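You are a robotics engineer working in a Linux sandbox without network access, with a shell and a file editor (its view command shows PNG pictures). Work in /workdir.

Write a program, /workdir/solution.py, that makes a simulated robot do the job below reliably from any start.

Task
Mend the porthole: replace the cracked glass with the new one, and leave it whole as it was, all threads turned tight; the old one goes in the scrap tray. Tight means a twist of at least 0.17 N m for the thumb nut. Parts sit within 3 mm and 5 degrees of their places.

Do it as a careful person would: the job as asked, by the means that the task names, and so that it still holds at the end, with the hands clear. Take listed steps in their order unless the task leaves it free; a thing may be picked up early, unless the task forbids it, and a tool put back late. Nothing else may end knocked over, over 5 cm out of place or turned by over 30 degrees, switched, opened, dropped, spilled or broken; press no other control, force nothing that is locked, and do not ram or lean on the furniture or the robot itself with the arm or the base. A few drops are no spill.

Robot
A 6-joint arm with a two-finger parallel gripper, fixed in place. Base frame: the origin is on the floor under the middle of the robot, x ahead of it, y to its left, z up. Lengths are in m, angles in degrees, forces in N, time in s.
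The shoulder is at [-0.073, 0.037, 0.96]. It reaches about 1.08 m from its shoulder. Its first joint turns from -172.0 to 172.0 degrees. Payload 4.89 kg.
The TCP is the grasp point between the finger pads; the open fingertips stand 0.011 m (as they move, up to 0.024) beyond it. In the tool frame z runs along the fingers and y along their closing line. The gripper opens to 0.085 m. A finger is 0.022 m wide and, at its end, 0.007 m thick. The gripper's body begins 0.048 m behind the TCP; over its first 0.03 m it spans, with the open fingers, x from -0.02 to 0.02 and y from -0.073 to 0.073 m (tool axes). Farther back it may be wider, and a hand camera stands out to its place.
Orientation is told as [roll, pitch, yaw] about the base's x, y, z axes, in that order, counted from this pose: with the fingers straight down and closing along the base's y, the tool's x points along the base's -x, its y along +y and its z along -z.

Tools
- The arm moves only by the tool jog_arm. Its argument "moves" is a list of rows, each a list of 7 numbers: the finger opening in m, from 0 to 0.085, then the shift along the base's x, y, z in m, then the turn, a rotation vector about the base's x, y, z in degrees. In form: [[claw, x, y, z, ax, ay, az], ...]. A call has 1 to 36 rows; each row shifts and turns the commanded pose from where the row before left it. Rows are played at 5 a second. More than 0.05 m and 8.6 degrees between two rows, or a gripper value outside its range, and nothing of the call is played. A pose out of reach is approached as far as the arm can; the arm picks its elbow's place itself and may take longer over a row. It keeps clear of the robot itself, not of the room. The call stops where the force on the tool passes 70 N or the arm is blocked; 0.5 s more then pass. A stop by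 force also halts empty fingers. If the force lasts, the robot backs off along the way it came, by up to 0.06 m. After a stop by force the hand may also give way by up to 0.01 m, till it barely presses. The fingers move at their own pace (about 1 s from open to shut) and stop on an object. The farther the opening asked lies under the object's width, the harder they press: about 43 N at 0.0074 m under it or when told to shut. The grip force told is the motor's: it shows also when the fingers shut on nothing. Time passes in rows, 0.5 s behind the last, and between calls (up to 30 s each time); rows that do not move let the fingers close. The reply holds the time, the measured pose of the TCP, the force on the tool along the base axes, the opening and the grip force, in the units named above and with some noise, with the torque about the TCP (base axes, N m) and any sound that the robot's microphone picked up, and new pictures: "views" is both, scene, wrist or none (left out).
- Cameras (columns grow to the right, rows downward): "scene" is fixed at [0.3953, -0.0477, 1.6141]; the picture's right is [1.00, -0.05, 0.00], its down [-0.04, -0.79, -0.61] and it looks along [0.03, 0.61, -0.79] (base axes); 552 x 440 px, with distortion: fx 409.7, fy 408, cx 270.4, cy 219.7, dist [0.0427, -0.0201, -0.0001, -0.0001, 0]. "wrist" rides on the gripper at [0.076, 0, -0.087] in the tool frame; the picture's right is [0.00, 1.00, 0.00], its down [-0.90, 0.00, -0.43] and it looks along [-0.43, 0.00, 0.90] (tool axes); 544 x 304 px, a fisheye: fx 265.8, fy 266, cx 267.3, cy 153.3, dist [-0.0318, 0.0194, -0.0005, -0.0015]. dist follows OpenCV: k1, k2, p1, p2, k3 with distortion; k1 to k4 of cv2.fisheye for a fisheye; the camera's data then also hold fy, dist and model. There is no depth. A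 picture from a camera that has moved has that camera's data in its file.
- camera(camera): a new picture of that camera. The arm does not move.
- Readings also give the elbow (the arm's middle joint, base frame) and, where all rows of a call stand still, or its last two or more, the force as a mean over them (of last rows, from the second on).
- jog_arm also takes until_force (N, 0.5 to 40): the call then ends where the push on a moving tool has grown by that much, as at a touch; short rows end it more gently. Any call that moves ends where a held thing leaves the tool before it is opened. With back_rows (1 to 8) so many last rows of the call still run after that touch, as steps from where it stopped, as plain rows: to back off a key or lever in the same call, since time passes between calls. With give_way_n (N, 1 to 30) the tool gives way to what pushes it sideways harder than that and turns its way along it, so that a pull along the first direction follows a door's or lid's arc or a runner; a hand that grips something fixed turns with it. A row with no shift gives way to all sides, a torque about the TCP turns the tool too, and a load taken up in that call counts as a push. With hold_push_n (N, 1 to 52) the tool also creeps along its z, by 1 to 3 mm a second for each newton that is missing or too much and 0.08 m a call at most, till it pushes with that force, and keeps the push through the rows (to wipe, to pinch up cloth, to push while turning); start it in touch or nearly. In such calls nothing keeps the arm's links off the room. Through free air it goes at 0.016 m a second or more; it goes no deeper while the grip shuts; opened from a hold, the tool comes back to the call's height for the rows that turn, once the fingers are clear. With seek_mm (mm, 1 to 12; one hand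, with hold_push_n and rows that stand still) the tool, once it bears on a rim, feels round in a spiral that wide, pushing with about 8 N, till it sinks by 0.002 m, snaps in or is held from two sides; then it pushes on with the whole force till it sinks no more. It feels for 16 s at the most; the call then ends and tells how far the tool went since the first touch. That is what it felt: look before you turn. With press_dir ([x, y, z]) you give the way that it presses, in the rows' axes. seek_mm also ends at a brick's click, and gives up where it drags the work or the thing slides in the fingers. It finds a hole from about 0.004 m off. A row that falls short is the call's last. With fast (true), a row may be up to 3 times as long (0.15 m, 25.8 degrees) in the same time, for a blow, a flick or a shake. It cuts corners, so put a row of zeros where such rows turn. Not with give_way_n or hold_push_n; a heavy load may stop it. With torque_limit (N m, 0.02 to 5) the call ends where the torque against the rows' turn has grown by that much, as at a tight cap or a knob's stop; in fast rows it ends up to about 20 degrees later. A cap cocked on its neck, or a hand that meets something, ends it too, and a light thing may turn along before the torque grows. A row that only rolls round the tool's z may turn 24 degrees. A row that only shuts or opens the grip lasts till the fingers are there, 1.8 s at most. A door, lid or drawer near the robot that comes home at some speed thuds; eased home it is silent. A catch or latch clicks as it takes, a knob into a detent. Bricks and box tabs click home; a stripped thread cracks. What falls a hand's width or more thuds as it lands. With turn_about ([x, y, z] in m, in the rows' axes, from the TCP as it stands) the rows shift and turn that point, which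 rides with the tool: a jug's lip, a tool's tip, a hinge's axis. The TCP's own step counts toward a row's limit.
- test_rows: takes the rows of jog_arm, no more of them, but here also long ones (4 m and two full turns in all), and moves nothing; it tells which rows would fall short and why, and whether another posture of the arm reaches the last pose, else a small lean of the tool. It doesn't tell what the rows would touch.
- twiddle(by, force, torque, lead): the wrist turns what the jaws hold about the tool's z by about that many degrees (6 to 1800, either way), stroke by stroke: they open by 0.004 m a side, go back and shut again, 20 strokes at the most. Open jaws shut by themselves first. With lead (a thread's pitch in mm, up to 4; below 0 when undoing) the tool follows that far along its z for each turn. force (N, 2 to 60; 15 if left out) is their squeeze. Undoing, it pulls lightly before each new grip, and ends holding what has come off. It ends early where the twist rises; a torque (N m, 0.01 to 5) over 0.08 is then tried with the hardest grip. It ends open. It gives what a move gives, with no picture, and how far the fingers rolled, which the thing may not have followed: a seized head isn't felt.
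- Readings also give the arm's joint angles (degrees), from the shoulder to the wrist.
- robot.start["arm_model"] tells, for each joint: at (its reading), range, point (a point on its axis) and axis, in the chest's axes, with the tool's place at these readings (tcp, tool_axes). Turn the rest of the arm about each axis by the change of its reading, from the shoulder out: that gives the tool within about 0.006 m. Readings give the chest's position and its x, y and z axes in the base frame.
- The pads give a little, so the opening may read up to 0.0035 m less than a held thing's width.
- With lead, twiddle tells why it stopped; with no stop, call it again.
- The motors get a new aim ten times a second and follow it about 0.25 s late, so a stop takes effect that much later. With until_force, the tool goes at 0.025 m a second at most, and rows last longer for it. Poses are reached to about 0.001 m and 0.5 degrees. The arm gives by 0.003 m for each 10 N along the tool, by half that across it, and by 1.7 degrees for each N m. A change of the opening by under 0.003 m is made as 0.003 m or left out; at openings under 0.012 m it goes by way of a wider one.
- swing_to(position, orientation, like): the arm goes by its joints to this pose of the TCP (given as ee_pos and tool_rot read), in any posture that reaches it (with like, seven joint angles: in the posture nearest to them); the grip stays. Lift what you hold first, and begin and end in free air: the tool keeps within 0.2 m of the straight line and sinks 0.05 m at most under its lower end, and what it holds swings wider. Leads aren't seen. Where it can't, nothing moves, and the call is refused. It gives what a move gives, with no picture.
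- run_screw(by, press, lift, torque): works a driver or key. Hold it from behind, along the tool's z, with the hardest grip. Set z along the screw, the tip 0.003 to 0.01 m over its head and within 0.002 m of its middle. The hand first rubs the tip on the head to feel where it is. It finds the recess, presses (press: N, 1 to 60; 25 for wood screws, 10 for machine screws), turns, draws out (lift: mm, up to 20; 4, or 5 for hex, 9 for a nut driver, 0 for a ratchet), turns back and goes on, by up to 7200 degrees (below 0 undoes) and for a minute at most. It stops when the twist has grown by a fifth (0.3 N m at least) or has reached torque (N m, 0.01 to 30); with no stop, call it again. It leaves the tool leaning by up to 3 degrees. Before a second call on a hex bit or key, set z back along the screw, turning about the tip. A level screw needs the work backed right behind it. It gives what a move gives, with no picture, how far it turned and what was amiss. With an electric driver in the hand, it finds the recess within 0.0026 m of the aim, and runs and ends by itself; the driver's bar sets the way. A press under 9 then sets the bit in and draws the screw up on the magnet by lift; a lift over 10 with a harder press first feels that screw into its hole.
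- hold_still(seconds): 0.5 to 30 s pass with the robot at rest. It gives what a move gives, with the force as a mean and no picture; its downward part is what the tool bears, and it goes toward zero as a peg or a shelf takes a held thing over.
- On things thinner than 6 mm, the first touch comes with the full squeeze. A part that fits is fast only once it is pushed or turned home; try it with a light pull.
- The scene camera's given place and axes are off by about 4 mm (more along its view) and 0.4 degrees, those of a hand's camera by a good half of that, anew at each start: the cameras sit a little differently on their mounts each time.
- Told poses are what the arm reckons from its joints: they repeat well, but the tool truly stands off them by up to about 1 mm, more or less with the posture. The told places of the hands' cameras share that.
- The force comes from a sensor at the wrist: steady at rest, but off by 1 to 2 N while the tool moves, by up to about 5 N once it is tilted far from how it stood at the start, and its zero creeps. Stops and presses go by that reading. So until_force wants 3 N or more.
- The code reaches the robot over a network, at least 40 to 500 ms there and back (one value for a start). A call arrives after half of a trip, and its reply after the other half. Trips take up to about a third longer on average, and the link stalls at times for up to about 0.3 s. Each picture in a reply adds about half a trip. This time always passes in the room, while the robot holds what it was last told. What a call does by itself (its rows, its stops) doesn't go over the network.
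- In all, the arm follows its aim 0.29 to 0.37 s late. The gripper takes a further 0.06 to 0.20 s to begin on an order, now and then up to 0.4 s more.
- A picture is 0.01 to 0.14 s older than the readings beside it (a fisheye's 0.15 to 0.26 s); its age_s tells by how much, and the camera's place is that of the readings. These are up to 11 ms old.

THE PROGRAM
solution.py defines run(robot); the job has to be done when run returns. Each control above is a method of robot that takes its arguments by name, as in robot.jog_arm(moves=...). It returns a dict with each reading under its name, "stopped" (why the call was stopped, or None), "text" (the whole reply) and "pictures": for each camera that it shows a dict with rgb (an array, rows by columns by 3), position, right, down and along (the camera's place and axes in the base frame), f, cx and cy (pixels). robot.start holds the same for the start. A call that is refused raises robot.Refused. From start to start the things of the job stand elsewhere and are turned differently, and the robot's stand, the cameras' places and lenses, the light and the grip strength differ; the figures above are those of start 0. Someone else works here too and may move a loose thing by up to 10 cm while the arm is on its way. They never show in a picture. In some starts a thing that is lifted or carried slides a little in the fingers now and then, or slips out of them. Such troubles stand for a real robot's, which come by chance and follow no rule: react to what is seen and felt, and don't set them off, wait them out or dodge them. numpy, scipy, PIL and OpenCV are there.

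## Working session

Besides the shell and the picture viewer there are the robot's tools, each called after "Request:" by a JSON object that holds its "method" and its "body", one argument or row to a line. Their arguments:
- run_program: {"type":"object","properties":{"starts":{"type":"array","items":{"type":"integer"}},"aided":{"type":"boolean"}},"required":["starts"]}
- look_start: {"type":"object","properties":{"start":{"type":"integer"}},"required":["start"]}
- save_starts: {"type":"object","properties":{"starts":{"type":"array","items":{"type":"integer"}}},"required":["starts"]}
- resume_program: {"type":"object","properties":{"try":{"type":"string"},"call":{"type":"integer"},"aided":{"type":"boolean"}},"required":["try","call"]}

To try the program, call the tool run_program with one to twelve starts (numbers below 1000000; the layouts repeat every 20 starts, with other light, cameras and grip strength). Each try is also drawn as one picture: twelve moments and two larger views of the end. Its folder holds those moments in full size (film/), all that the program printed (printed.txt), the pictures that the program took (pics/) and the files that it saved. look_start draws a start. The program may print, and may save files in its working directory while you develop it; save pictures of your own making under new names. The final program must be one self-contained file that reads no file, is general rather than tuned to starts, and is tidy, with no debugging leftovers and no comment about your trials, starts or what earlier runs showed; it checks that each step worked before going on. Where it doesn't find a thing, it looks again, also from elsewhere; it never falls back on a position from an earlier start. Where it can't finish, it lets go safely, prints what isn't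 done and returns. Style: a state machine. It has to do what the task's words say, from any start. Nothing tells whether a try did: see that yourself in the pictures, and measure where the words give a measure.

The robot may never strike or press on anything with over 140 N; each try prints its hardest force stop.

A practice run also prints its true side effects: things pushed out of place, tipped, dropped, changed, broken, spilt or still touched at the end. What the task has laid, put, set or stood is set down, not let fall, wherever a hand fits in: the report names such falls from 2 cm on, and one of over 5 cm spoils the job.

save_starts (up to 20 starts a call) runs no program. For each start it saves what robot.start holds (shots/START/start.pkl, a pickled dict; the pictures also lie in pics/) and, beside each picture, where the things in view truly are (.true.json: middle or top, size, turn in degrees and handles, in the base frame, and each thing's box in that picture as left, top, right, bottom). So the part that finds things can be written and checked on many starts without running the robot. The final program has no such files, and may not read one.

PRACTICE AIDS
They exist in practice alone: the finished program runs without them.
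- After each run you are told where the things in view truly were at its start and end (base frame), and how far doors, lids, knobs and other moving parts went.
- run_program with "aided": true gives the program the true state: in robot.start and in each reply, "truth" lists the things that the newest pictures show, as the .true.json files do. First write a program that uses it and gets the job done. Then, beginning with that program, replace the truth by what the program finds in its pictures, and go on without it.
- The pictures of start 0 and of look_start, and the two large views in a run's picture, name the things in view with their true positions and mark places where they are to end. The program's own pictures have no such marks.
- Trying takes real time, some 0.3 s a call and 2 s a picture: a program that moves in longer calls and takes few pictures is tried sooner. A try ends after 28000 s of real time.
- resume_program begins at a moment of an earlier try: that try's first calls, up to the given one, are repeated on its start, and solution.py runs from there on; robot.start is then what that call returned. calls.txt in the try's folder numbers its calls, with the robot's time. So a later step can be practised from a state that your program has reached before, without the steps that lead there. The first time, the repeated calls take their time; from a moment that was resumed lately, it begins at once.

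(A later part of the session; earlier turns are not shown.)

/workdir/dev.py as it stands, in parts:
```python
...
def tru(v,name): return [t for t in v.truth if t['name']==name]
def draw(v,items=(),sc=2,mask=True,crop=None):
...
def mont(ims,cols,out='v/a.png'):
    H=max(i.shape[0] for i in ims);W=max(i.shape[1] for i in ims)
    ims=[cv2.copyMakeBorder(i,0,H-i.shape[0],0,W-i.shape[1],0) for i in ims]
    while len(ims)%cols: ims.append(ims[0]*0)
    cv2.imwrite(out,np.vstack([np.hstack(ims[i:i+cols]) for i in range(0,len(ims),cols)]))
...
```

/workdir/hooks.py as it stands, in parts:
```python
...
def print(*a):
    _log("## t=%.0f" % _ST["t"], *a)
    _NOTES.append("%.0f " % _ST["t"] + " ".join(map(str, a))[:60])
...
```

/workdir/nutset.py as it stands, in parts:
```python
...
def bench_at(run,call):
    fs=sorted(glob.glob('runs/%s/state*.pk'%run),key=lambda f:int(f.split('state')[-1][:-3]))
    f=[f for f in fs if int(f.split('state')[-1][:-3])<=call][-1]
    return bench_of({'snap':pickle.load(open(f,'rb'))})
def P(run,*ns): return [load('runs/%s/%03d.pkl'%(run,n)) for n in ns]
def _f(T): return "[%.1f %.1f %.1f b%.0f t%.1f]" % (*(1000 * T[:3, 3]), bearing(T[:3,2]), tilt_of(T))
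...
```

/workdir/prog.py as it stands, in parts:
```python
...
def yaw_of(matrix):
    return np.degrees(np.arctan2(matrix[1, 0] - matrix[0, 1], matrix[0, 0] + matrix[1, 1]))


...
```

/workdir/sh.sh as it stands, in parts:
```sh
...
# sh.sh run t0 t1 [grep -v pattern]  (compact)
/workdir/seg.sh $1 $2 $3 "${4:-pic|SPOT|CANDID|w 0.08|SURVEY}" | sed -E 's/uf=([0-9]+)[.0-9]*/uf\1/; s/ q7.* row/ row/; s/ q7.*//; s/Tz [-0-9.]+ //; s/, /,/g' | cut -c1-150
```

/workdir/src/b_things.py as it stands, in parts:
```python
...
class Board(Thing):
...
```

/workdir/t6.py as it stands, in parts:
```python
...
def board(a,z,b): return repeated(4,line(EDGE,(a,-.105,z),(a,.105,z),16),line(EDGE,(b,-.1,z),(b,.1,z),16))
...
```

```bash
cd /workdir && f(){ sed -E 's/STRAIN ([a-z]+) nut/\1/; s/first/A/; s/second/B/; s/third/C/; s/idle [-0-9.]+ most//' | cut -c1-70; }; for r in 380 381 385 386 396 397; do echo $r; grep -E "^STRAIN|COUNT DONE" runs/027_start$r/log.txt | grep -m1 -B9 "COUNT DONE" | grep " 30 " | f | tr '\n' '|'; echo; done; grep -E "^STRAIN|^PROF|^##" runs/027_start398/log.txt | tail -32 | grep -v " -40 " | f | tr '\n' '|'; echo; sed -n 212,222p runs/027_start394/log.txt | cut -c1-160;  grep -E "^PROF COUNT" runs/027_start398/log.txt | sed -E 's/\] .* t=/] /' | cut -c12- | tr '\n' ' '
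```

```text
380
A 30  0.28: -28|B 30  0.23: -24|C 30  0.20: -20|
381
A 30  0.29: -27|B 30  0.38: -37|C 30  0.21: -20|
385
A 30  0.20: -20|B 30  0.24: -24|C 30  0.25: -26|
386
A 30  0.20: -17 -21|B 30  0.27: -27|C 30  0.27: -27|
396
A 30  0.19: -22 -22 -17 -15 -11 -7|B 30  0.29: -32|C 30  0.20: -22 -23|
397
A -40  0.38: 30 40|A 30  0.22: -20|B 30  0.19: -13 -15 -17 -7 -8 -7|C -40  0.28: 24 30 14 16 20 25 19 28|C 30  0.20: -18|
## t=1633 test nuts: not yet tight: B nut, C nut|A 35  0.39: -14 -24 -20 -37 -29 -23 -13|C 35  0.20: -2 -7 -7 -3 -4 -2 -17|B -35  0.31: 29 13 31 33|A -20  0.29: 20 13 13 32|C -20  0.09: 5 9 11 12|PROF COUNT before [59, 24, -6] [807, 807, 807] [(1.0, 0)] t=1712|A -35  0.31: 21 17 10 29 34|B -35  0.34: 11 8 25 37|C -35  0.31: 8 22 33|PROF COUNT stalled [63, 26, 8] [807, 807, 807] [(1.0, 0)] t=1755|A 30  0.32: -29|A -70  0.32: 35|B 30  0.31: -28|B -70  0.33: 36|C 30  0.16: -13 -11 -7 -7 -4 -4|C -70  0.39: 10 11 13 17 19 42|## t=1816 test nuts: not yet tight: C nut|A 35  0.37: -4 -25 -23 -35 -30 -21 -14|B 35  0.41: -8 17 -25 -20 -21 -38 -32|C -35  0.39: 22 42|A -20  0.25: 9 18 13 28|B -20  0.31: 16 31 34|PROF COUNT before [60, 22, 8] [807, 807, 807] [(1.0, 0)] t=1891|A -35  0.34: 22 15 6 31 37|B -35  0.40: 7 16 32 43|C -35  0.37: 16 40|PROF COUNT stalled [63, 26, 10] [807, 807, 807] [(1.0, 0)] t=1935|## t=1935 Not done: test nuts|
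  c134 t=436.7 n=7  [0.5783, 0.7578, 0.8515] [0.2, -0.5, 27.1] F [-0.1, 0.2, -0.1] Tz -0.02 w 0.0853 0.1 q7 20.1 
  pic 31
## t=437 scrap old glass: a move fell short: out of reach
== STATE recover t=437 call 134
  c135 t=437.8 n=1  [0.5783, 0.7577, 0.8514] [0.2, -0.5, 27.2] F [0.4, -0.1, -0.6] Tz 0.0 w 0.0853 0.0 q7 20.1 
  c136 t=439.1 n=3  [0.5771, 0.755, 0.8741] [0.3, -0.7, 27.2] F [0.0, -0.9, -0.1] Tz 0.01 w 0.0853 0.1 q7 20.0 
## t=439 recover: a move fell short: out of reach
== STATE recover t=439 call 136
  c137 t=440.1 n=1  [0.5772, 0.7551, 0.8741] [0.3, -0.7, 27.2] F [-0.1, -0.8, 0.1] Tz 0.02 w 0.0853 0.0 q7 20.0 
  c138 t=441.3 n=3  [0.5759, 0.7541, 0.8868] [0.4, -0.9, 27.2] F [0.1, -1.0, 0.0] Tz 0.02 w 0.0853 0.1 q7 20.0 
## t=441 recover: a move fell short: out of reach
before [-129, -129, -130] 908 stalled [49, 8, 7] 1145 before [52, -6, -7] 1299 stalled [72, 4, 9] 1364 before [60, 6, -7] 1512 stalled [68, 8, 9] 1570 before [59, 24, -6] 1712 stalled [63, 26, 8] 1755 before [60, 22, 8] 1891 stalled [63, 26, 10] 1935 
```

```bash
cd /workdir && grep -E "^CHOOSE|^LOCATE new|^## |^DRAG|uf=6|until_force=6" runs/027_start391/log.txt | awk '/LOCATE new/{n++} n>=2' | head -21 | sed -E 's/until_force=([0-9]+)[.0-9]*/uf\1/; s/ q7.* row/ row/; s/ q7.*//; s/Tz [-0-9.]+ //; s/, /,/g' | cut -c1-120; n=$(grep -B40 -m1 "fingers met" runs/027_start391/log.txt | grep "pic" | tail -1 | awk '{print $2}'); cat > t4.py <<EOF
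from nutset import *
r='027_start391'; vs=P(r,$n-1,$n); b=bench_at(r,130)
print(_f(b.board.where) if False else b.board.where[:3,3], yaw_of(b.board.where), [ (t['centre'],t['size'],t['yaw']) for t in tru(vs[0],'porthole parts board')])
mont([draw(v,[(Board.marks,b.board.where)],2,False,((.576,.344,.757),140)) for v in vs],2)
EOF
python3 t4.py
```

```text
LOCATE new glass [576.2 340.9 750.1 y89.7 t17.6] err [0.2,-0.7,0.7] tilt 18
CHOOSE [576.3 349.7 777.7 y-0.3 t17.6]
  c138 t=445.2 n=10 uf6 [0.5763,0.3518,0.7845] [-17.5,-0.2,0.0] F [-0.7,0.2,-0.8] w 0.0665 0.1 row 10: the force on the 
## t=445 fit new glass: the fingers met something on their way to the new glass
LOCATE new glass [575.8 340.8 750.3 y87.8 t17.9] err [-0.2,-0.7,0.9] tilt 18
CHOOSE [576.1 349.7 777.9 y-17.2 t17.9]
  c146 t=465.2 n=10 uf6 [0.5763,0.3523,0.7844] [-17.1,-4.5,-16.4] F [-1.1,-1.0,2.3] w 0.0665 0.1 row 10: the force on th
## t=465 fit new glass: the fingers met something on their way to the new glass
LOCATE new glass [576.2 340.9 749.6 y89.7 t17.6] err [0.2,-0.6,0.2] tilt 18
CHOOSE [576.1 323.2 796.3 y120.0 t0.0]
DRAG new glass
## t=486 fit new glass: the new glass cannot be taken where it lies
LOCATE new glass [576.1 345.1 748.5 y89.8 t17.2] err [0.1,-0.5,0.1] tilt 18
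CHOOSE [576.1 353.7 776.2 y29.8 t17.2]
  c163 t=506.4 n=10 uf6 [0.5759,0.3551,0.783] [-15.0,8.5,28.7] F [-0.8,-0.2,0.2] w 0.066 0.0 row 10: the force on the to
## t=506 fit new glass: the fingers met something on their way to the new glass
LOCATE new glass [575.8 344.9 748.6 y87.7 t17.5] err [-0.1,-0.7,0.2] tilt 18
CHOOSE [576.2 353.6 776.3 y42.7 t17.5]
  c171 t=525.3 n=10 uf6 [0.5763,0.3538,0.7761] [-12.6,12.2,41.2] F [-1.1,-0.2,-0.2] w 0.066 0.1
CHOOSE [374.5 372.3 769.0 y-1.1 t0.0]
  c188 t=575.2 n=10 uf6 [0.3748,0.3724,0.7694] [0.1,0.0,-1.1] F [-0.4,-0.3,0.1] w 0.0725 0.0
[0.6253 0.2304 0.74  ] 90.2736870830769 [([0.625, 0.23, 0.745], [0.23, 0.23, 0.01], -90.0)]
```

View /workdir/v/a.png

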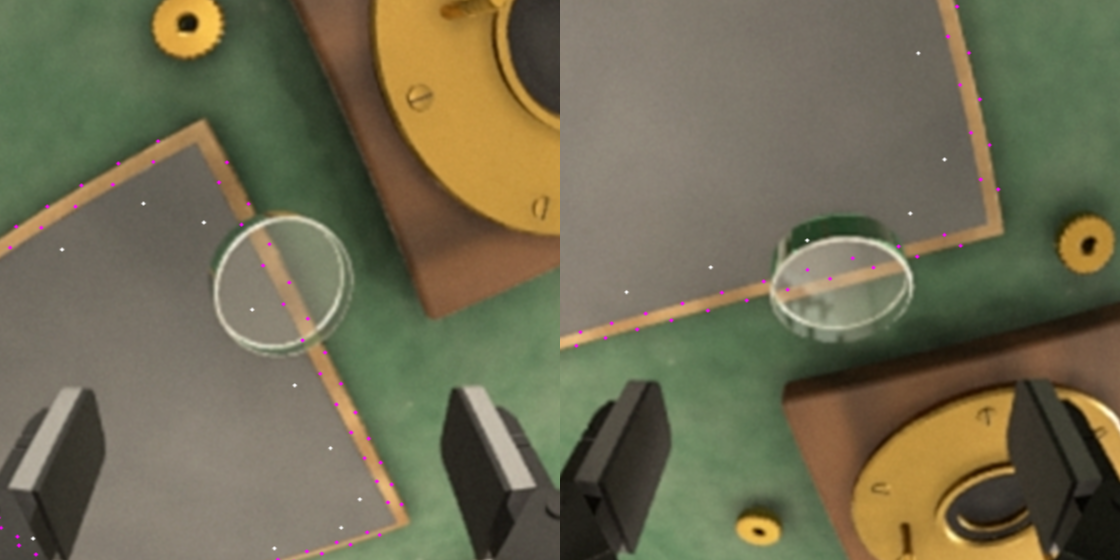

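```bash
cd /workdir && ls && cat build.sh && wc -l src/*.py && cat src/f_job.py
```

```text
base.py
build.sh
cols.py
dev.py
dump.py
e1.py
e2.py
e3.py
e4.py
e5.py
e6.py
e7.py
e8.py
ed.py
ed1.py
hooks.py
inhand.py
nutset.py
pics
probe.py
prog.py
runs
seg.sh
sh.sh
shots
show.py
solution.py
src
src_v15
start0
t1.py
t2.py
t3.py
t4.py
t5.py
t6.py
t7.py
t8.py
t9.py
v
x_a.py
x_b.py
x_drop.py
x_exp.py
x_exp2.py
x_exp3.py
x_exp4.py
x_exp5.py
x_exp6.py
x_exp7.py
x_exp8.py
x_find.py
x_lib.py
x_nutloop.py
x_t.py
cd /workdir; cat src/*.py > prog.py; cat prog.py hooks.py $1 > solution.py; python3 -c "import ast;ast.parse(open('solution.py').read())"; python3 -m pyflakes prog.py 2>/dev/null; wc -l prog.py
  434 src/a_vision.py
  240 src/b_things.py
  158 src/c_arm.py
  365 src/d_find.py
  265 src/e_hand.py
  360 src/f_job.py
 1822 total


# ---------------------------------------------------------------------------------------------
# Turning the nuts
# ---------------------------------------------------------------------------------------------
THREAD = 6.0        # turns that a nut makes from its seat to the end of the stud's thread
PITCH = 0.001
SHORT = 0.36        # turns short of their seats from which the nuts are tightened by rounds
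TIGHT = 0.17        # twist that the task asks for, in N m
FIRM = 0.30         # twist up to which the nuts are turned
LOOSE_GRIP = 0.033  # opening at which the fingers swing round a nut without touching it


class Spanner:
    """Turns nuts on their studs in strokes of the wrist, and counts the turns."""

    def __init__(self, arm, bench):
        self.arm, self.bench = arm, bench
        self.turns_out = {nut: 0.0 for nut in bench.nuts}
        self.idle = 0.0     # what the wrist reads as twist while the fingers touch nothing

    def hand_at(self, nut):
        """The hand's pose for turning a nut, at the present yaw."""
        place = apply(self.bench.frame.where @ nut.seat, nut.grip) + self.turns_out[nut] * PITCH * UP
        return pose(place, yaw_of(self.arm.aim))

    def go_to(self, nut, wrist):
        """Brings the open fingers round a nut, with the wrist at that angle."""
        arm = self.arm
        arm.opening = LOOSE_GRIP
        arm.move(*self.bench.travel(raised(self.hand_at(nut), 0.024)))
        arm.roll_wrist(wrist)
        if arm.feel(self.hand_at(nut), 6, 0.003):
            raise Mishap("the fingers met something on their way to the %s" % nut.name)
        self.idle += (arm.reading["wrist_torque"][2] - self.idle) / 2

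    def swing_back(self, wrist):
        self.arm.opening = LOOSE_GRIP
        self.arm.play(self.arm.still() + self.arm.roll_rows(self.arm.wrist - wrist))

    def stroke(self, nut, angle, step=ROLL_STEP, **guards):
        """Grips a nut and turns it by an angle (below 0 tightens). Tells whether torque ended that."""
        arm, wrist = self.arm, self.arm.wrist
        rows = []
        if arm.opening != nut.squeeze:
            rows = arm.rows([self.hand_at(nut)], 0.004)
            arm.opening = nut.squeeze
            rows += arm.still()
        stopped = arm.play(rows + arm.roll_rows(angle, step, PITCH * angle / 360), **guards)
        if abs(arm.width - nut.width) > 0.003:
            nut.fitted = False
            raise Mishap("the %s is not on its stud" % nut.name)
        self.turns_out[nut] = float(np.clip(self.turns_out[nut] + (wrist - arm.wrist) / 360, 0, THREAD))
        return stopped

    def comes_off(self):
        """Tries the gripped nut with a light pull."""
        return not self.arm.feel(raised(self.arm.aim, 0.004), 5)

    def let_go(self):
        self.arm.set_fingers(LOOSE_GRIP)
        self.arm.move(raised(self.arm.aim, 0.024))

    def undo(self, nut):
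        """Turns a nut till it comes off; it is then in the fingers."""
        self.go_to(nut, WRIST_LIMIT)
        for _ in range(12):
            self.stroke(nut, self.arm.wrist + WRIST_LIMIT)
            if self.turns_out[nut] > THREAD - 0.8 and self.comes_off():
                self.turns_out[nut] = THREAD
                return
            self.swing_back(WRIST_LIMIT)
        raise Mishap("the %s does not come off" % nut.name)

    def catches(self, nut):
        """Gives a nut on the end of its stud the first strokes. Tells whether it then holds."""
        self.stroke(nut, self.arm.wrist - WRIST_LIMIT, torque_limit=0.2)
        return not self.comes_off()

    def run_down(self, nut):
        """Turns a nut down to a little short of its seat."""
        for _ in range(12):
            if self.is_down(nut):
                return
            self.swing_back(-WRIST_LIMIT)
            angle = min(2 * WRIST_LIMIT, 360 * (self.turns_out[nut] - SHORT))
            self.stroke(nut, -angle, torque_limit=0.3)
        raise Mishap("the %s is stuck on its thread" % nut.name)

    def is_down(self, nut):
        return self.turns_out[nut] < SHORT + 0.03

    def strain(self, nut, angle, limit):
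        """Turns a nut by an angle in small steps, or till it resists with the limit. Tells the
        greatest twist that was felt."""
        way, most = np.sign(angle), 0.0
        for _ in range(int(abs(angle) / 5)):
            self.stroke(nut, 5 * way)
            most = max(most, -way * (self.arm.reading["wrist_torque"][2] - self.idle))
            if most > limit:
                break
        return most

    def tighten(self, nut, angle):
        """Turns a nut on by up to that angle. Tells whether it is then firm."""
        self.go_to(nut, 0)
        twist = self.strain(nut, -angle, FIRM)
        self.let_go()
        return twist > FIRM - 0.04

    def loosen(self, nut, angle):
        self.go_to(nut, 0)
        self.strain(nut, angle, 2 * FIRM)
        self.let_go()

    def holds(self, nut):
        """Tries whether it takes the asked twist to start a nut back, and then makes it firm."""
        self.go_to(nut, 0)
        self.strain(nut, -40, FIRM)
        back = self.strain(nut, 30, TIGHT + 0.02)
        forth = self.strain(nut, -70, FIRM)
        self.let_go()
        return back > TIGHT + 0.01 and forth > FIRM - 0.04


# ---------------------------------------------------------------------------------------------
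# The job, as a state machine. Each state looks, does one step, checks it and names the next
# state. After a mishap the hand is freed, and the same state starts again from what it then sees.
# ---------------------------------------------------------------------------------------------
TIME_LIMIT = 5000
STEP_LIMIT = 200
STEPS = ("find porthole", "find new glass", "find tray", "remove nuts", "remove guard",
         "remove bezel", "remove gasket", "scrap old glass", "fit new glass", "fit gasket",
         "fit bezel", "fit guard", "fit nuts", "tighten nuts", "test nuts")


def title(state):
    return state.__name__.replace("_", " ")


class Job:
    def __init__(self, robot):
        self.arm = Arm(robot)
        self.bench = Bench(self.arm)
        self.handler = Handler(self.arm, self.bench)
        self.spanner = Spanner(self.arm, self.bench)
        self.mishaps = (Mishap, robot.Refused)
        self.to_remove = list(self.bench.nuts)
        self.pending = None     # the last state that was entered, other than recover

    def run(self, state):
        for _ in range(STEP_LIMIT):
            if state != self.recover:
                self.pending = state
            if state is None or self.arm.reading["time"] > TIME_LIMIT:
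                break
            try:
                state = state()
            except self.mishaps as mishap:
                print("%s: %s" % (title(state), mishap))
                if isinstance(mishap, Dropped):
                    self.handler.part_with()
                state = self.recover
        self.finish()

    def finish(self):
        if self.pending is None:
            print("Done: the porthole has its new glass and is tight; the old glass is in the tray.")
        else:
            print("Not done: " + ", ".join(STEPS[STEPS.index(title(self.pending)):]))
        try:
            self.free_hand()
            self.arm.move(raised(self.arm.aim, max(0.0, TABLE + 0.2 - self.arm.aim[2, 3])))
        except self.mishaps as mishap:
            print("The hand is not clear: %s" % mishap)

    def free_hand(self):
        """Ends with the fingers empty and drawn back; a part in them is set down first."""
        handler = self.handler
        if handler.held is not None:
            try:
                handler.lift()
                handler.park()
                return
            except Dropped:
                handler.part_with()
            except Mishap:
                if handler.held is not None:
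                    self.arm.feel(raised(self.arm.aim, -0.1), 4)
        handler.release()

    def put_aside(self, part):
        """One step towards having a part lie flat beside the frame. Tells whether it does."""
        self.bench.look_at(part)
        if self.bench.lies_aside(part):
            return True
        if not part.fitted:
            self.bench.shun(part)
        if isinstance(part, Nut) and part.fitted:
            self.spanner.undo(part)
            self.handler.held, self.handler.grip, part.fitted = part, pose(-np.array(part.grip)), False
            self.handler.lift()
        else:
            self.handler.take(part)
        self.handler.park()
        return False

    def fit(self, part, tolerance):
        """Takes a part that has just been looked at, and sets it on its seat."""
        self.handler.take(part)
        if self.handler.insert(part.seat, tolerance, yaw_of(self.bench.frame.where)) < -0.002:
            raise Mishap("the %s finds nothing to rest on" % part.name)
        self.handler.release()
        self.bench.confirm_seat(part)

    # -- States ----------------------------------------------------------------------------------
    def recover(self):
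        self.free_hand()
        if self.bench.surveys:
            self.bench.check(self.bench.frame)
        return self.pending

    def find_porthole(self):
        self.bench.discover()
        self.bench.calibrate()
        return self.find_new_glass

    def find_new_glass(self):
        self.bench.locate(self.bench.new_glass)
        return self.find_tray

    def find_tray(self):
        if self.bench.tray.where is None:
            self.bench.survey()
        if self.bench.tray.where is None:
            raise Mishap("the scrap tray is not to be found")
        return self.remove_nuts

    def remove_nuts(self):
        if self.put_aside(self.to_remove[0]):
            self.to_remove.pop(0)
        return self.remove_nuts if self.to_remove else self.remove_guard

    def remove_guard(self):
        if self.bench.guard.fitted:
            self.bench.survey()
        return self.remove_bezel if self.put_aside(self.bench.guard) else self.remove_guard

    def remove_bezel(self):
        if not self.put_aside(self.bench.bezel):
            return self.remove_bezel
        self.bench.gasket.fitted = False
        if not self.bench.gasket_clings():
            return self.remove_gasket
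        self.bench.gasket.where = None
        return self.scrap_old_glass

    def remove_gasket(self):
        return self.scrap_old_glass if self.put_aside(self.bench.gasket) else self.remove_gasket

    def scrap_old_glass(self):
        bench, handler = self.bench, self.handler
        glass, tray = bench.old_glass, bench.tray
        bench.check(tray)
        bench.look_at(glass)
        inside = np.linalg.inv(tray.where) @ glass.where
        if np.all(np.abs(inside[:3, 3]) < (0.04, 0.045, 0.012)):
            glass.holder, glass.seat, glass.fitted = tray, inside, True
            return self.fit_new_glass
        handler.take(glass)
        middle = tray.where[:3, 3] + tray.floor * UP
        options = [(50 * inward + abs(pitch) / 8,
                    handler.resting(middle - polar(inward, yaw), yaw, pitch))
                   for yaw in yaw_of(tray.where) + np.arange(0, 360, 90)
                   for inward in (0, 0.012, 0.022) for pitch in (0, -8, -15)]
        handler.set_down(handler.choose(options, glass))
        return self.scrap_old_glass

    def fit_new_glass(self):
        self.bench.look_at(self.bench.new_glass)
        self.fit(self.bench.new_glass, 0.0022)
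        return self.fit_bezel if self.bench.gasket.where is None else self.fit_gasket

    def fit_gasket(self):
        self.bench.look_at(self.bench.gasket)
        self.fit(self.bench.gasket, 0.0037)
        return self.fit_bezel

    def fit_bezel(self):
        bench = self.bench
        if not self.put_aside(bench.bezel):
            return self.fit_bezel
        if not bench.gasket.fitted and not bench.gasket_clings():
            return self.fit_gasket
        if not bench.gasket.fitted:
            bench.gasket.where = raised(bench.bezel.where, -Bezel.belly)
        self.fit(bench.bezel, 0.003)
        bench.gasket.fitted = True
        return self.fit_guard

    def fit_guard(self):
        self.bench.look_at(self.bench.guard)
        self.fit(self.bench.guard, 0.003)
        return self.fit_nuts

    def fit_nuts(self):
        arm, bench, handler, spanner = self.arm, self.bench, self.handler, self.spanner
        nut = next((nut for nut in bench.nuts if not (nut.fitted and spanner.is_down(nut))), None)
        if nut is None:
            return self.tighten_nuts
        bench.look_at(nut)
        if nut.fitted:
            spanner.go_to(nut, -WRIST_LIMIT)
        elif tilt_of(nut.where) > 1:
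            handler.take(nut)
            handler.park()
            return self.fit_nuts
        else:
            handler.take(nut)
            start = raised(nut.seat, THREAD * PITCH)
            handler.insert(start, 0.0018, arm.heading(apply(bench.frame.where, start[:3, 3])) + 155)
            spanner.turns_out[nut] = THREAD
        if spanner.turns_out[nut] > THREAD - 0.5 and not spanner.catches(nut):
            handler.held, handler.grip, nut.fitted = nut, pose(-np.array(nut.grip)), False
            raise Mishap("the thread of the %s did not catch" % nut.name)
        handler.held, nut.fitted = None, True
        spanner.run_down(nut)
        spanner.let_go()
        bench.check(bench.frame)
        return self.fit_nuts

    def tighten_nuts(self):
        """Goes round and round the nuts, so that the parts under them are not drawn askew."""
        loose = list(self.bench.nuts)
        for _ in range(15):
            loose = [nut for nut in loose if not self.spanner.tighten(nut, 35)]
            if not loose:
                break
        return self.test_nuts

    def test_nuts(self):
        """A nut that is only wedged gets room when the others are eased."""
        bench, spanner = self.bench, self.spanner
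        bench.check(bench.frame)
        weak = [nut for nut in bench.nuts if not spanner.holds(nut)]
        if not weak:
            return None
        print("test nuts: not yet tight: " + ", ".join(nut.name for nut in weak))
        others = [nut for nut in bench.nuts if nut is not weak[0]]
        for nut in others:
            spanner.loosen(nut, 35)
        spanner.tighten(weak[0], 35)
        for nut in others:
            spanner.tighten(nut, 20)
        return self.tighten_nuts


def run(robot):
    job = Job(robot)
    job.run(job.find_porthole)
```

```bash
cd /workdir && cat src/c_arm.py && cat ed.py && cat hooks.py && cat x_t.py
```

```text
# ---------------------------------------------------------------------------------------------
# The arm
# ---------------------------------------------------------------------------------------------
WIDE = 0.085
WRIST_LIMIT = 166
ROLL_STEP = 23.8


class Mishap(Exception):
    """A step went wrong in a way that a new attempt may put right."""


class Dropped(Mishap):
    """The held part left the fingers."""


class Cramped(Mishap):
    """There is no room for the hand."""


def raised(matrix, height):
    return pose((0, 0, height)) @ matrix


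def bearing(place):
    return np.degrees(np.arctan2(place[1], place[0]))


def between(start, end, turn, count):
    """Poses that lead in equal steps from start to end while turning so far about the upright."""
    leans = [Rotation.from_matrix((matrix @ pose(yaw=-yaw_of(matrix)))[:3, :3]).as_rotvec()
             for matrix in (start, end)]
    return [nudged(pose(start[:3, 3] + (end - start)[:3, 3] * part, yaw_of(start) + turn * part),
                   np.r_[0, 0, 0, leans[0] + (leans[1] - leans[0]) * part])
            for part in np.arange(1, count + 1) / count]


def hand_points(opening):
    """Points that fill the fingers, the gripper's body and its camera, in the hand's axes."""
    body = [box((-0.02, 0.02), (-0.073, 0.073), (0.048, 0.078)),
            box((-0.04, 0.04), (-0.06, 0.06), (0.078, 0.14)),
            box((-0.06, 0.06), (-0.06, 0.06), (0.14, 0.3)),
            box((-0.1, -0.04), (-0.03, 0.03), (0.075, 0.11))]
    points = []
    for block in finger_blocks(opening) + body:
        shares = box(*[np.linspace(0, 1, count) for count in (6, 6, 6)])
        weights = np.abs(1 - shares[:, None] - box((0, 1), (0, 1), (0, 1))).prod(-1)
        points.append(weights @ block)
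    return np.vstack(points)


class Arm:
    """Moves the hand, and keeps track of its aim, the pose that was last commanded."""

    def __init__(self, robot):
        self.robot = robot
        self.reading = robot.start
        self.opening = WIDE
        self.aim = self.hand
        self.mount = np.linalg.inv(self.hand) @ told_camera(self.reading["pictures"]["wrist"])

    @property
    def hand(self):
        return pose(self.reading["ee_pos"], *self.reading["tool_rot"][::-1])

    @property
    def wrist(self):
        return self.reading["joint angles"][6]

    @property
    def width(self):
        return self.reading["width"]

    def heading(self, place):
        """The yaw at which the wrist is in the middle of its range when the hand is at a place."""
        return self.reading["joint angles"][0] + wrap(bearing(place) - bearing(self.reading["ee_pos"]))

    def turn_to(self, goal):
        """The turn about the upright that reaches a pose within the wrist's range."""
        now = self.reading["joint angles"][0] - self.wrist
        now += wrap(yaw_of(self.aim) - now)
        middle = self.heading(goal[:3, 3])
        return middle + wrap(yaw_of(goal) - middle) - now

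    def rows(self, goals, step, swing=8.3):
        start, turned, path = self.aim, 0.0, [self.aim]
        for goal in goals:
            turn = self.turn_to(goal) - turned
            lean = np.degrees(np.linalg.norm(goal[:3, 2] - start[:3, 2]))
            count = max(np.linalg.norm((goal - start)[:3, 3]) / step, (abs(turn) + 1.2 * lean) / swing)
            path += between(start, goal, turn, max(1, int(np.ceil(count))))
            start, turned = goal, turned + turn
        path = np.array(path)
        shifts = np.diff(np.round(path[:, :3, 3], 4), axis=0)
        turns = Rotation.from_matrix(path[1:, :3, :3] @ path[:-1, :3, :3].transpose(0, 2, 1))
        return np.c_[np.full(len(shifts), self.opening), shifts, turns.as_rotvec(degrees=True)].tolist()

    def still(self, count=1):
        return [[self.opening, 0, 0, 0, 0, 0, 0]] * count

    def play(self, rows, views="none", **guards):
        """Plays rows, and tells whether a guard on force or torque ended them early."""
        for first in range(0, len(rows), 36):
            last = first + 36 >= len(rows)
            self.reading = self.robot.jog_arm(moves=rows[first:first + 36],
                                              views=views if last else "none", **guards)
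            stopped = self.reading["stopped"]
            short = "out of reach" in self.reading["text"]
            for row in rows[first:first + 36]:
                self.aim = nudged(self.aim, np.r_[row[1:4], np.radians(row[4:])])
            if stopped or short:
                self.aim = self.hand
            if stopped and "left the tool" in stopped:
                raise Dropped("the held part slipped out of the fingers")
            if short or (stopped and not guards):
                raise Mishap("a move fell short: " + (stopped or "out of reach"))
            if stopped:
                return True
        return False

    def trim_aim(self):
        """In free air, what lasts of the gap between aim and hand is an error of the aim."""
        turn = Rotation.from_matrix(self.hand[:3, :3] @ self.aim[:3, :3].T).as_rotvec()
        gap = np.r_[(self.hand - self.aim)[:3, 3], turn]
        self.aim = nudged(self.aim, gap * (1 if np.linalg.norm(gap[:3]) > 0.0015 else 0.3))

    def move(self, *goals, step=0.04):
        self.play(self.rows(goals, step))
        self.trim_aim()

    def feel(self, goal, force, step=0.002):
        """Moves slowly, and tells whether something resisted with that force on the way."""
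        return self.play(self.rows([goal], step), until_force=force)

    def reaches(self, *goals):
        rows = self.rows(goals, 0.3, 30)
        return "fall short" not in self.robot.test_rows(moves=rows)["text"]

    def set_fingers(self, opening):
        self.opening = opening
        self.play(self.still())

    def roll_rows(self, angle, step=ROLL_STEP, rise=0.0):
        count = max(1, int(np.ceil(abs(angle) / step)))
        rises = np.diff(np.round(np.linspace(0, rise, count + 1), 4))
        return [[self.opening, 0, 0, float(up), 0, 0, angle / count] for up in rises]

    def roll_wrist(self, angle):
        """Turns the upright hand on the spot till the wrist joint stands at that angle."""
        self.play(self.roll_rows(self.wrist - angle))

    def look(self, *goals):
        """The wrist camera's view after the hand has come to rest at the last of the goals."""
        self.play((self.rows(goals, 0.04) if goals else []) + self.still(2), views="wrist")
        self.trim_aim()
        return View(self.reading["pictures"]["wrist"], self.hand, self.mount, self.width)
def sub(f,a,b,n=1):
    s=open(f).read(); assert s.count(a)>=1,(f,a); open(f,'w').write(s.replace(a,b) if n==0 else s.replace(a,b,n))
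def between_(f,a,b,new):
    s=open(f).read(); i=s.index(a); j=s.index(b,i+1); open(f,'w').write(s[:i]+new+s[j:])
A,B,C,D,E,F=['src/'+x for x in('a_vision.py','b_things.py','c_arm.py','d_find.py','e_hand.py','f_job.py')]


# ---- development hooks (never part of the final program) ----
import pickle as _pk, builtins as _b, traceback as _tb, time as _t, sys as _sys
_LOG = open("log.txt", "w", buffering=1)
_NOTES = []
_ST = {"n": 0, "calls": 0, "truth": [], "t": 0, "seen": {}, "stop": None, "resume": None}
def _log(*a): _b.print(*a, file=_LOG)
def print(*a):
    _log("## t=%.0f" % _ST["t"], *a)
    _NOTES.append("%.0f " % _ST["t"] + " ".join(map(str, a))[:60])
def _f(T): return "[%.1f %.1f %.1f y%.1f t%.1f]" % (*(1000 * T[:3, 3]), yaw_of(T), tilt_of(T)) if T is not None else "None"
def _nuts():
    b = _ST["job"].bench
    if _ST["job"].pending is None or _ST["job"].pending.__name__ not in ("tighten_nuts", "test_nuts"): return
    ts = [min([t for t in _ST["truth"] if t["name"] == "thumb nut"], key=lambda t: np.linalg.norm(np.array(t["centre"]) - n.where[:3, 3])) for n in b.nuts]
    _log("NUTS", ["%d z%.0f" % (t["yaw"], 1000 * t["centre"][2]) for t in ts], [round(1000 * t["centre"][2]) for t in _ST["truth"] if t["name"] in ("porthole guard", "porthole gasket")], [round(360 * x) for x in _ST["job"].spanner.turns_out.values()])
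_ST["nuts"] = _nuts
_CENTRES = np.array([[0.502, 0.466], [0.531, 0.366], [0.573, 0.47], [0.708, 0.563], [0.678, 0.577], [0.473, 0.475], [0.567, 0.465], [0.481, 0.461], [0.722, 0.415], [0.623, 0.471], [0.708, 0.461], [0.533, 0.475], [0.641, 0.427], [0.465, 0.461], [0.626, 0.568], [0.637, 0.472], [0.592, 0.374], [0.616, 0.567], [0.681, 0.416], [0.511, 0.456]])
def _layout(): return int(np.linalg.norm(_CENTRES - _ST["job"].bench.frame.where[:2, 3], axis=1).argmin())
class _Robot:
    def __init__(s, r): s.r = r; s.start = r.start; s.Refused = r.Refused; s.note(r.start)
    def note(s, o):
        for t in o.get("truth") or []:
            if t["name"] == "thumb nut" or "centre" not in t: continue
            old = _ST["seen"].get(t["name"]); _ST["seen"][t["name"]] = np.array(t["centre"])
            if old is not None and np.linalg.norm(old - t["centre"]) > 0.008 and t["name"] not in ("porthole guard", "porthole bezel", "porthole gasket", "cracked glass") and "plug" not in t["name"]: _log("JUMP", t["name"], old, t["centre"])
    def __getattr__(s, name):
        def call(**kw):
            o = getattr(s.r, name)(**kw); _ST["calls"] += 1
            if "ee_pos" in o:
                _ST["t"] = o["time"]; _ST.setdefault("tz", []).append(round(100 * o["wrist_torque"][2]))
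                g = " ".join("%s=%s" % (k, v) for k, v in kw.items() if k not in ("moves", "views"))
                _log("  c%d t=%.1f n=%d %s" % (_ST["calls"], o["time"], len(kw.get("moves", [])), g), o["ee_pos"], o["tool_rot"], "F", o["ft_force"], "Tz", o["wrist_torque"][2], "w", o["width"], o["grip_force"], "q7", o["joint angles"][6], (o["stopped"] or "")[:50], *[l for l in o["text"].split("\n") if "sound" in l or "heard" in l])
            if o.get("pictures"):
                if o.get("truth"): _ST["truth"] = o["truth"]; s.note(o); _ST["nuts"]()
                o["mount"] = _ST["job"].arm.mount
                _pk.dump(o, open("%03d.pkl" % _ST["n"], "wb")); _log("  pic", _ST["n"]); _ST["n"] += 1
            return o
        return call
_NAMES = {"cracked glass": "cracked glass", "new glass": "glass", "gasket": "porthole gasket", "bezel": "porthole bezel", "guard": "porthole guard", "frame": "porthole frame", "scrap tray": "scrap tray", "board": "porthole parts board"}
def _true(thing, T):
    c = [t for t in _ST["truth"] if t["name"] == _NAMES.get(thing.name, "thumb nut")]
    if not c or T is None: return ""
    def mid(t): return np.array(t["centre"]) - (polar(0.01175, t["yaw"] + 90) if thing.name in ("bezel", "guard") else 0)
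    t = min(c, key=lambda t: np.linalg.norm(mid(t) - T[:3, 3]))
    return "err %s tilt %s" % (np.round(1000 * (apply(T, (0, 0, t["size"][2] / 2)) - mid(t)), 1).tolist(), t["tilt"])
def _wrap(cls, name, after):
    f = getattr(cls, name)
    def g(self, *a, **k):
        r = f(self, *a, **k); _log(name.upper(), after(self, r, *a)); return r
    g.__name__ = name; setattr(cls, name, g)
_wrap(Bench, "spot", lambda s, r, th, v, c, rad: "%s r=%.2f %s %.2f %s" % (th.name, rad, _f(r[0]), r[1], _true(th, r[0])))
_wrap(Bench, "candidates", lambda s, r, p, v, c, rad: "%s r=%.2f " % (p.name, rad) + " ".join("%s %.2f" % (_f(w), a) for w, a in r[:3]))
_wrap(Bench, "locate", lambda s, r, p: "%s %s %s" % (p.name, _f(p.where), _true(p, p.where)))
_wrap(Bench, "calibrate", lambda s, r: "%s %s %s" % (np.round(s.arm.mount[:3, 3] * 1000, 1), _f(s.frame.where), _true(s.frame, s.frame.where)))
_wrap(Bench, "survey", lambda s, r: _pk.dump((s.spots[0, 0], s.bare, s.unknown), open("map%d.pk" % s.surveys, "wb")))
_wrap(Handler, "lower", lambda s, r, g, b: "%s %.1f" % (s.held.name, 1000 * r))
_wrap(Handler, "choose", lambda s, r, *a: _f(r))
def _sight(self, view, f=Handler.sight_grip):
    a = self.grip; f(self, view)
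    _log("SIGHT_GRIP", self.held.name, _f(a), _true(self.held, view.hand @ a), "->", _f(self.grip), _true(self.held, view.hand @ self.grip))
Handler.sight_grip = _sight
_wrap(Handler, "drag", lambda s, r, p: p.name)
_wrap(Bench, "changes", lambda s, r: "")
def _strain(self, nut, angle, limit, f=Spanner.strain):
    _ST["tz"] = []; r = f(self, nut, angle, limit)
    _log("STRAIN", nut.name, angle, "idle %.2f most %.2f:" % (self.idle, r), *_ST["tz"]); return r
Spanner.strain = _strain
TIME_LIMIT = 2100
def _snapshot(job, name):
    b = job.bench; things = [b.frame, b.tray, b.board, *b.parts]
    return dict(state=name, where=[t.where for t in things], parts=[(p.fitted, p.seat, p.holder is b.tray) for p in b.parts], mount=job.arm.mount, aim=job.arm.aim, opening=job.arm.opening,
                maps=(b.spots, b.bare, b.unknown, b.surveys), turns=[job.spanner.turns_out[n] for n in b.nuts], left=len(job.to_remove))
def _restore(job, d):
    b = job.bench
    for t, w in zip([b.frame, b.tray, b.board, *b.parts], d["where"]): t.where = w
    for p, (f, s, h) in zip(b.parts, d["parts"]): p.fitted, p.seat, p.holder = f, s, b.tray if h else b.frame
    job.arm.mount, job.arm.aim, job.arm.opening = d["mount"], d["aim"], d["opening"]
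    b.spots, b.bare, b.unknown, b.surveys = d["maps"]
    for n, t in zip(b.nuts, d["turns"]): job.spanner.turns_out[n] = t
    job.to_remove = job.to_remove[3 - d["left"]:]
    return getattr(job, d["state"])
def _state(name):
    f = getattr(Job, name)
    def g(self):
        _log("== STATE", name, "t=%.0f call %d" % (_ST["t"], _ST["calls"]))
        if name != "recover" and _ST["calls"]: _pk.dump(_snapshot(self, name), open("state%d.pk" % _ST["calls"], "wb"))
        if name == _ST["stop"]: return None
        return f(self)
    g.__name__ = name; setattr(Job, name, g)
for _n in [n for n in vars(Job) if n.startswith(("find_", "remove_", "scrap_", "fit_", "tighten_", "test_", "recover"))]: _state(_n)
def run(robot):
    if _ST["resume"]: robot.start["pictures"] = _pk.load(open(_ST["resume"].rsplit("/", 1)[0] + "/001.pkl", "rb"))["pictures"]
    job = _ST["job"] = Job(_Robot(robot))
    try: job.run(_restore(job, _pk.load(open(_ST["resume"], "rb"))) if _ST["resume"] else job.find_porthole)
    except Exception: _log(_tb.format_exc()); _NOTES.append(_tb.format_exc()[-400:])
    _b.print("cpu %.0f" % _t.process_time(), len(_NOTES), "notes;", _NOTES[-1])

_CNT = {}; _Y = {}
def _stroke(self, nut, angle, *a, f=Spanner.stroke, **k):
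    w = self.arm.wrist; r = f(self, nut, angle, *a, **k); _CNT[nut] = _CNT.get(nut, 0) + self.arm.wrist - w; return r
Spanner.stroke = _stroke
def _cat(self, nut, f=Spanner.catches): _CNT[nut] = 0; return f(self, nut)
Spanner.catches = _cat
def _count(job, tag):
    job.arm.opening = WIDE
    for _ in range(2):
        job.bench.check(job.bench.frame)
        ts = [min([t for t in _ST["truth"] if t["name"] == "thumb nut"], key=lambda t: np.linalg.norm(np.array(t["centre"]) - n.where[:3, 3])) for n in job.bench.nuts]
        if len({id(t) for t in ts}) == 3: break
    fy = [t for t in _ST["truth"] if t["name"] == "porthole frame"][0]["yaw"]
    for n, t in zip(job.bench.nuts, ts):
        y = t["yaw"] - fy; c = _CNT[n] - 2160
        if n in _Y: c += wrap(_Y[n][0] - y - (c - _Y[n][1]))
        _Y[n] = (y, c); _CNT[n] = c + 2160
    _log("PROF COUNT", tag, [round(_CNT[n] - 2160) for n in job.bench.nuts], [round(1000 * t["centre"][2]) for t in ts], [(t["yaw"] - fy, t["tilt"]) for t in _ST["truth"] if t["name"] == "porthole guard"], "t=%.0f" % _ST["t"])

def _tn(self, f=Job.tighten_nuts):
    _count(self, "before"); r = f(self); _count(self, "stalled"); return r
_tn.__name__ = "tighten_nuts"; Job.tighten_nuts = _tn
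def _te(self, f=Job.test_nuts):
    r = f(self)
    if r is None:
        _count(self, "DONE")
        if _ST["t"] < _AGAIN:
            for n in self.bench.nuts: self.spanner.loosen(n, 40)
            for n in self.bench.nuts:
                self.spanner.go_to(n, 150); self.spanner.stroke(n, float(np.clip(_CNT[n] - 2160 + 110 + 30 * RANDOM.random(), 10, 300))); self.spanner.let_go(); self.spanner.turns_out[n] = SHORT
            return self.tighten_nuts
    return r
_te.__name__ = "test_nuts"; Job.test_nuts = _te
_AGAIN = 1450; TIME_LIMIT = 1900
```

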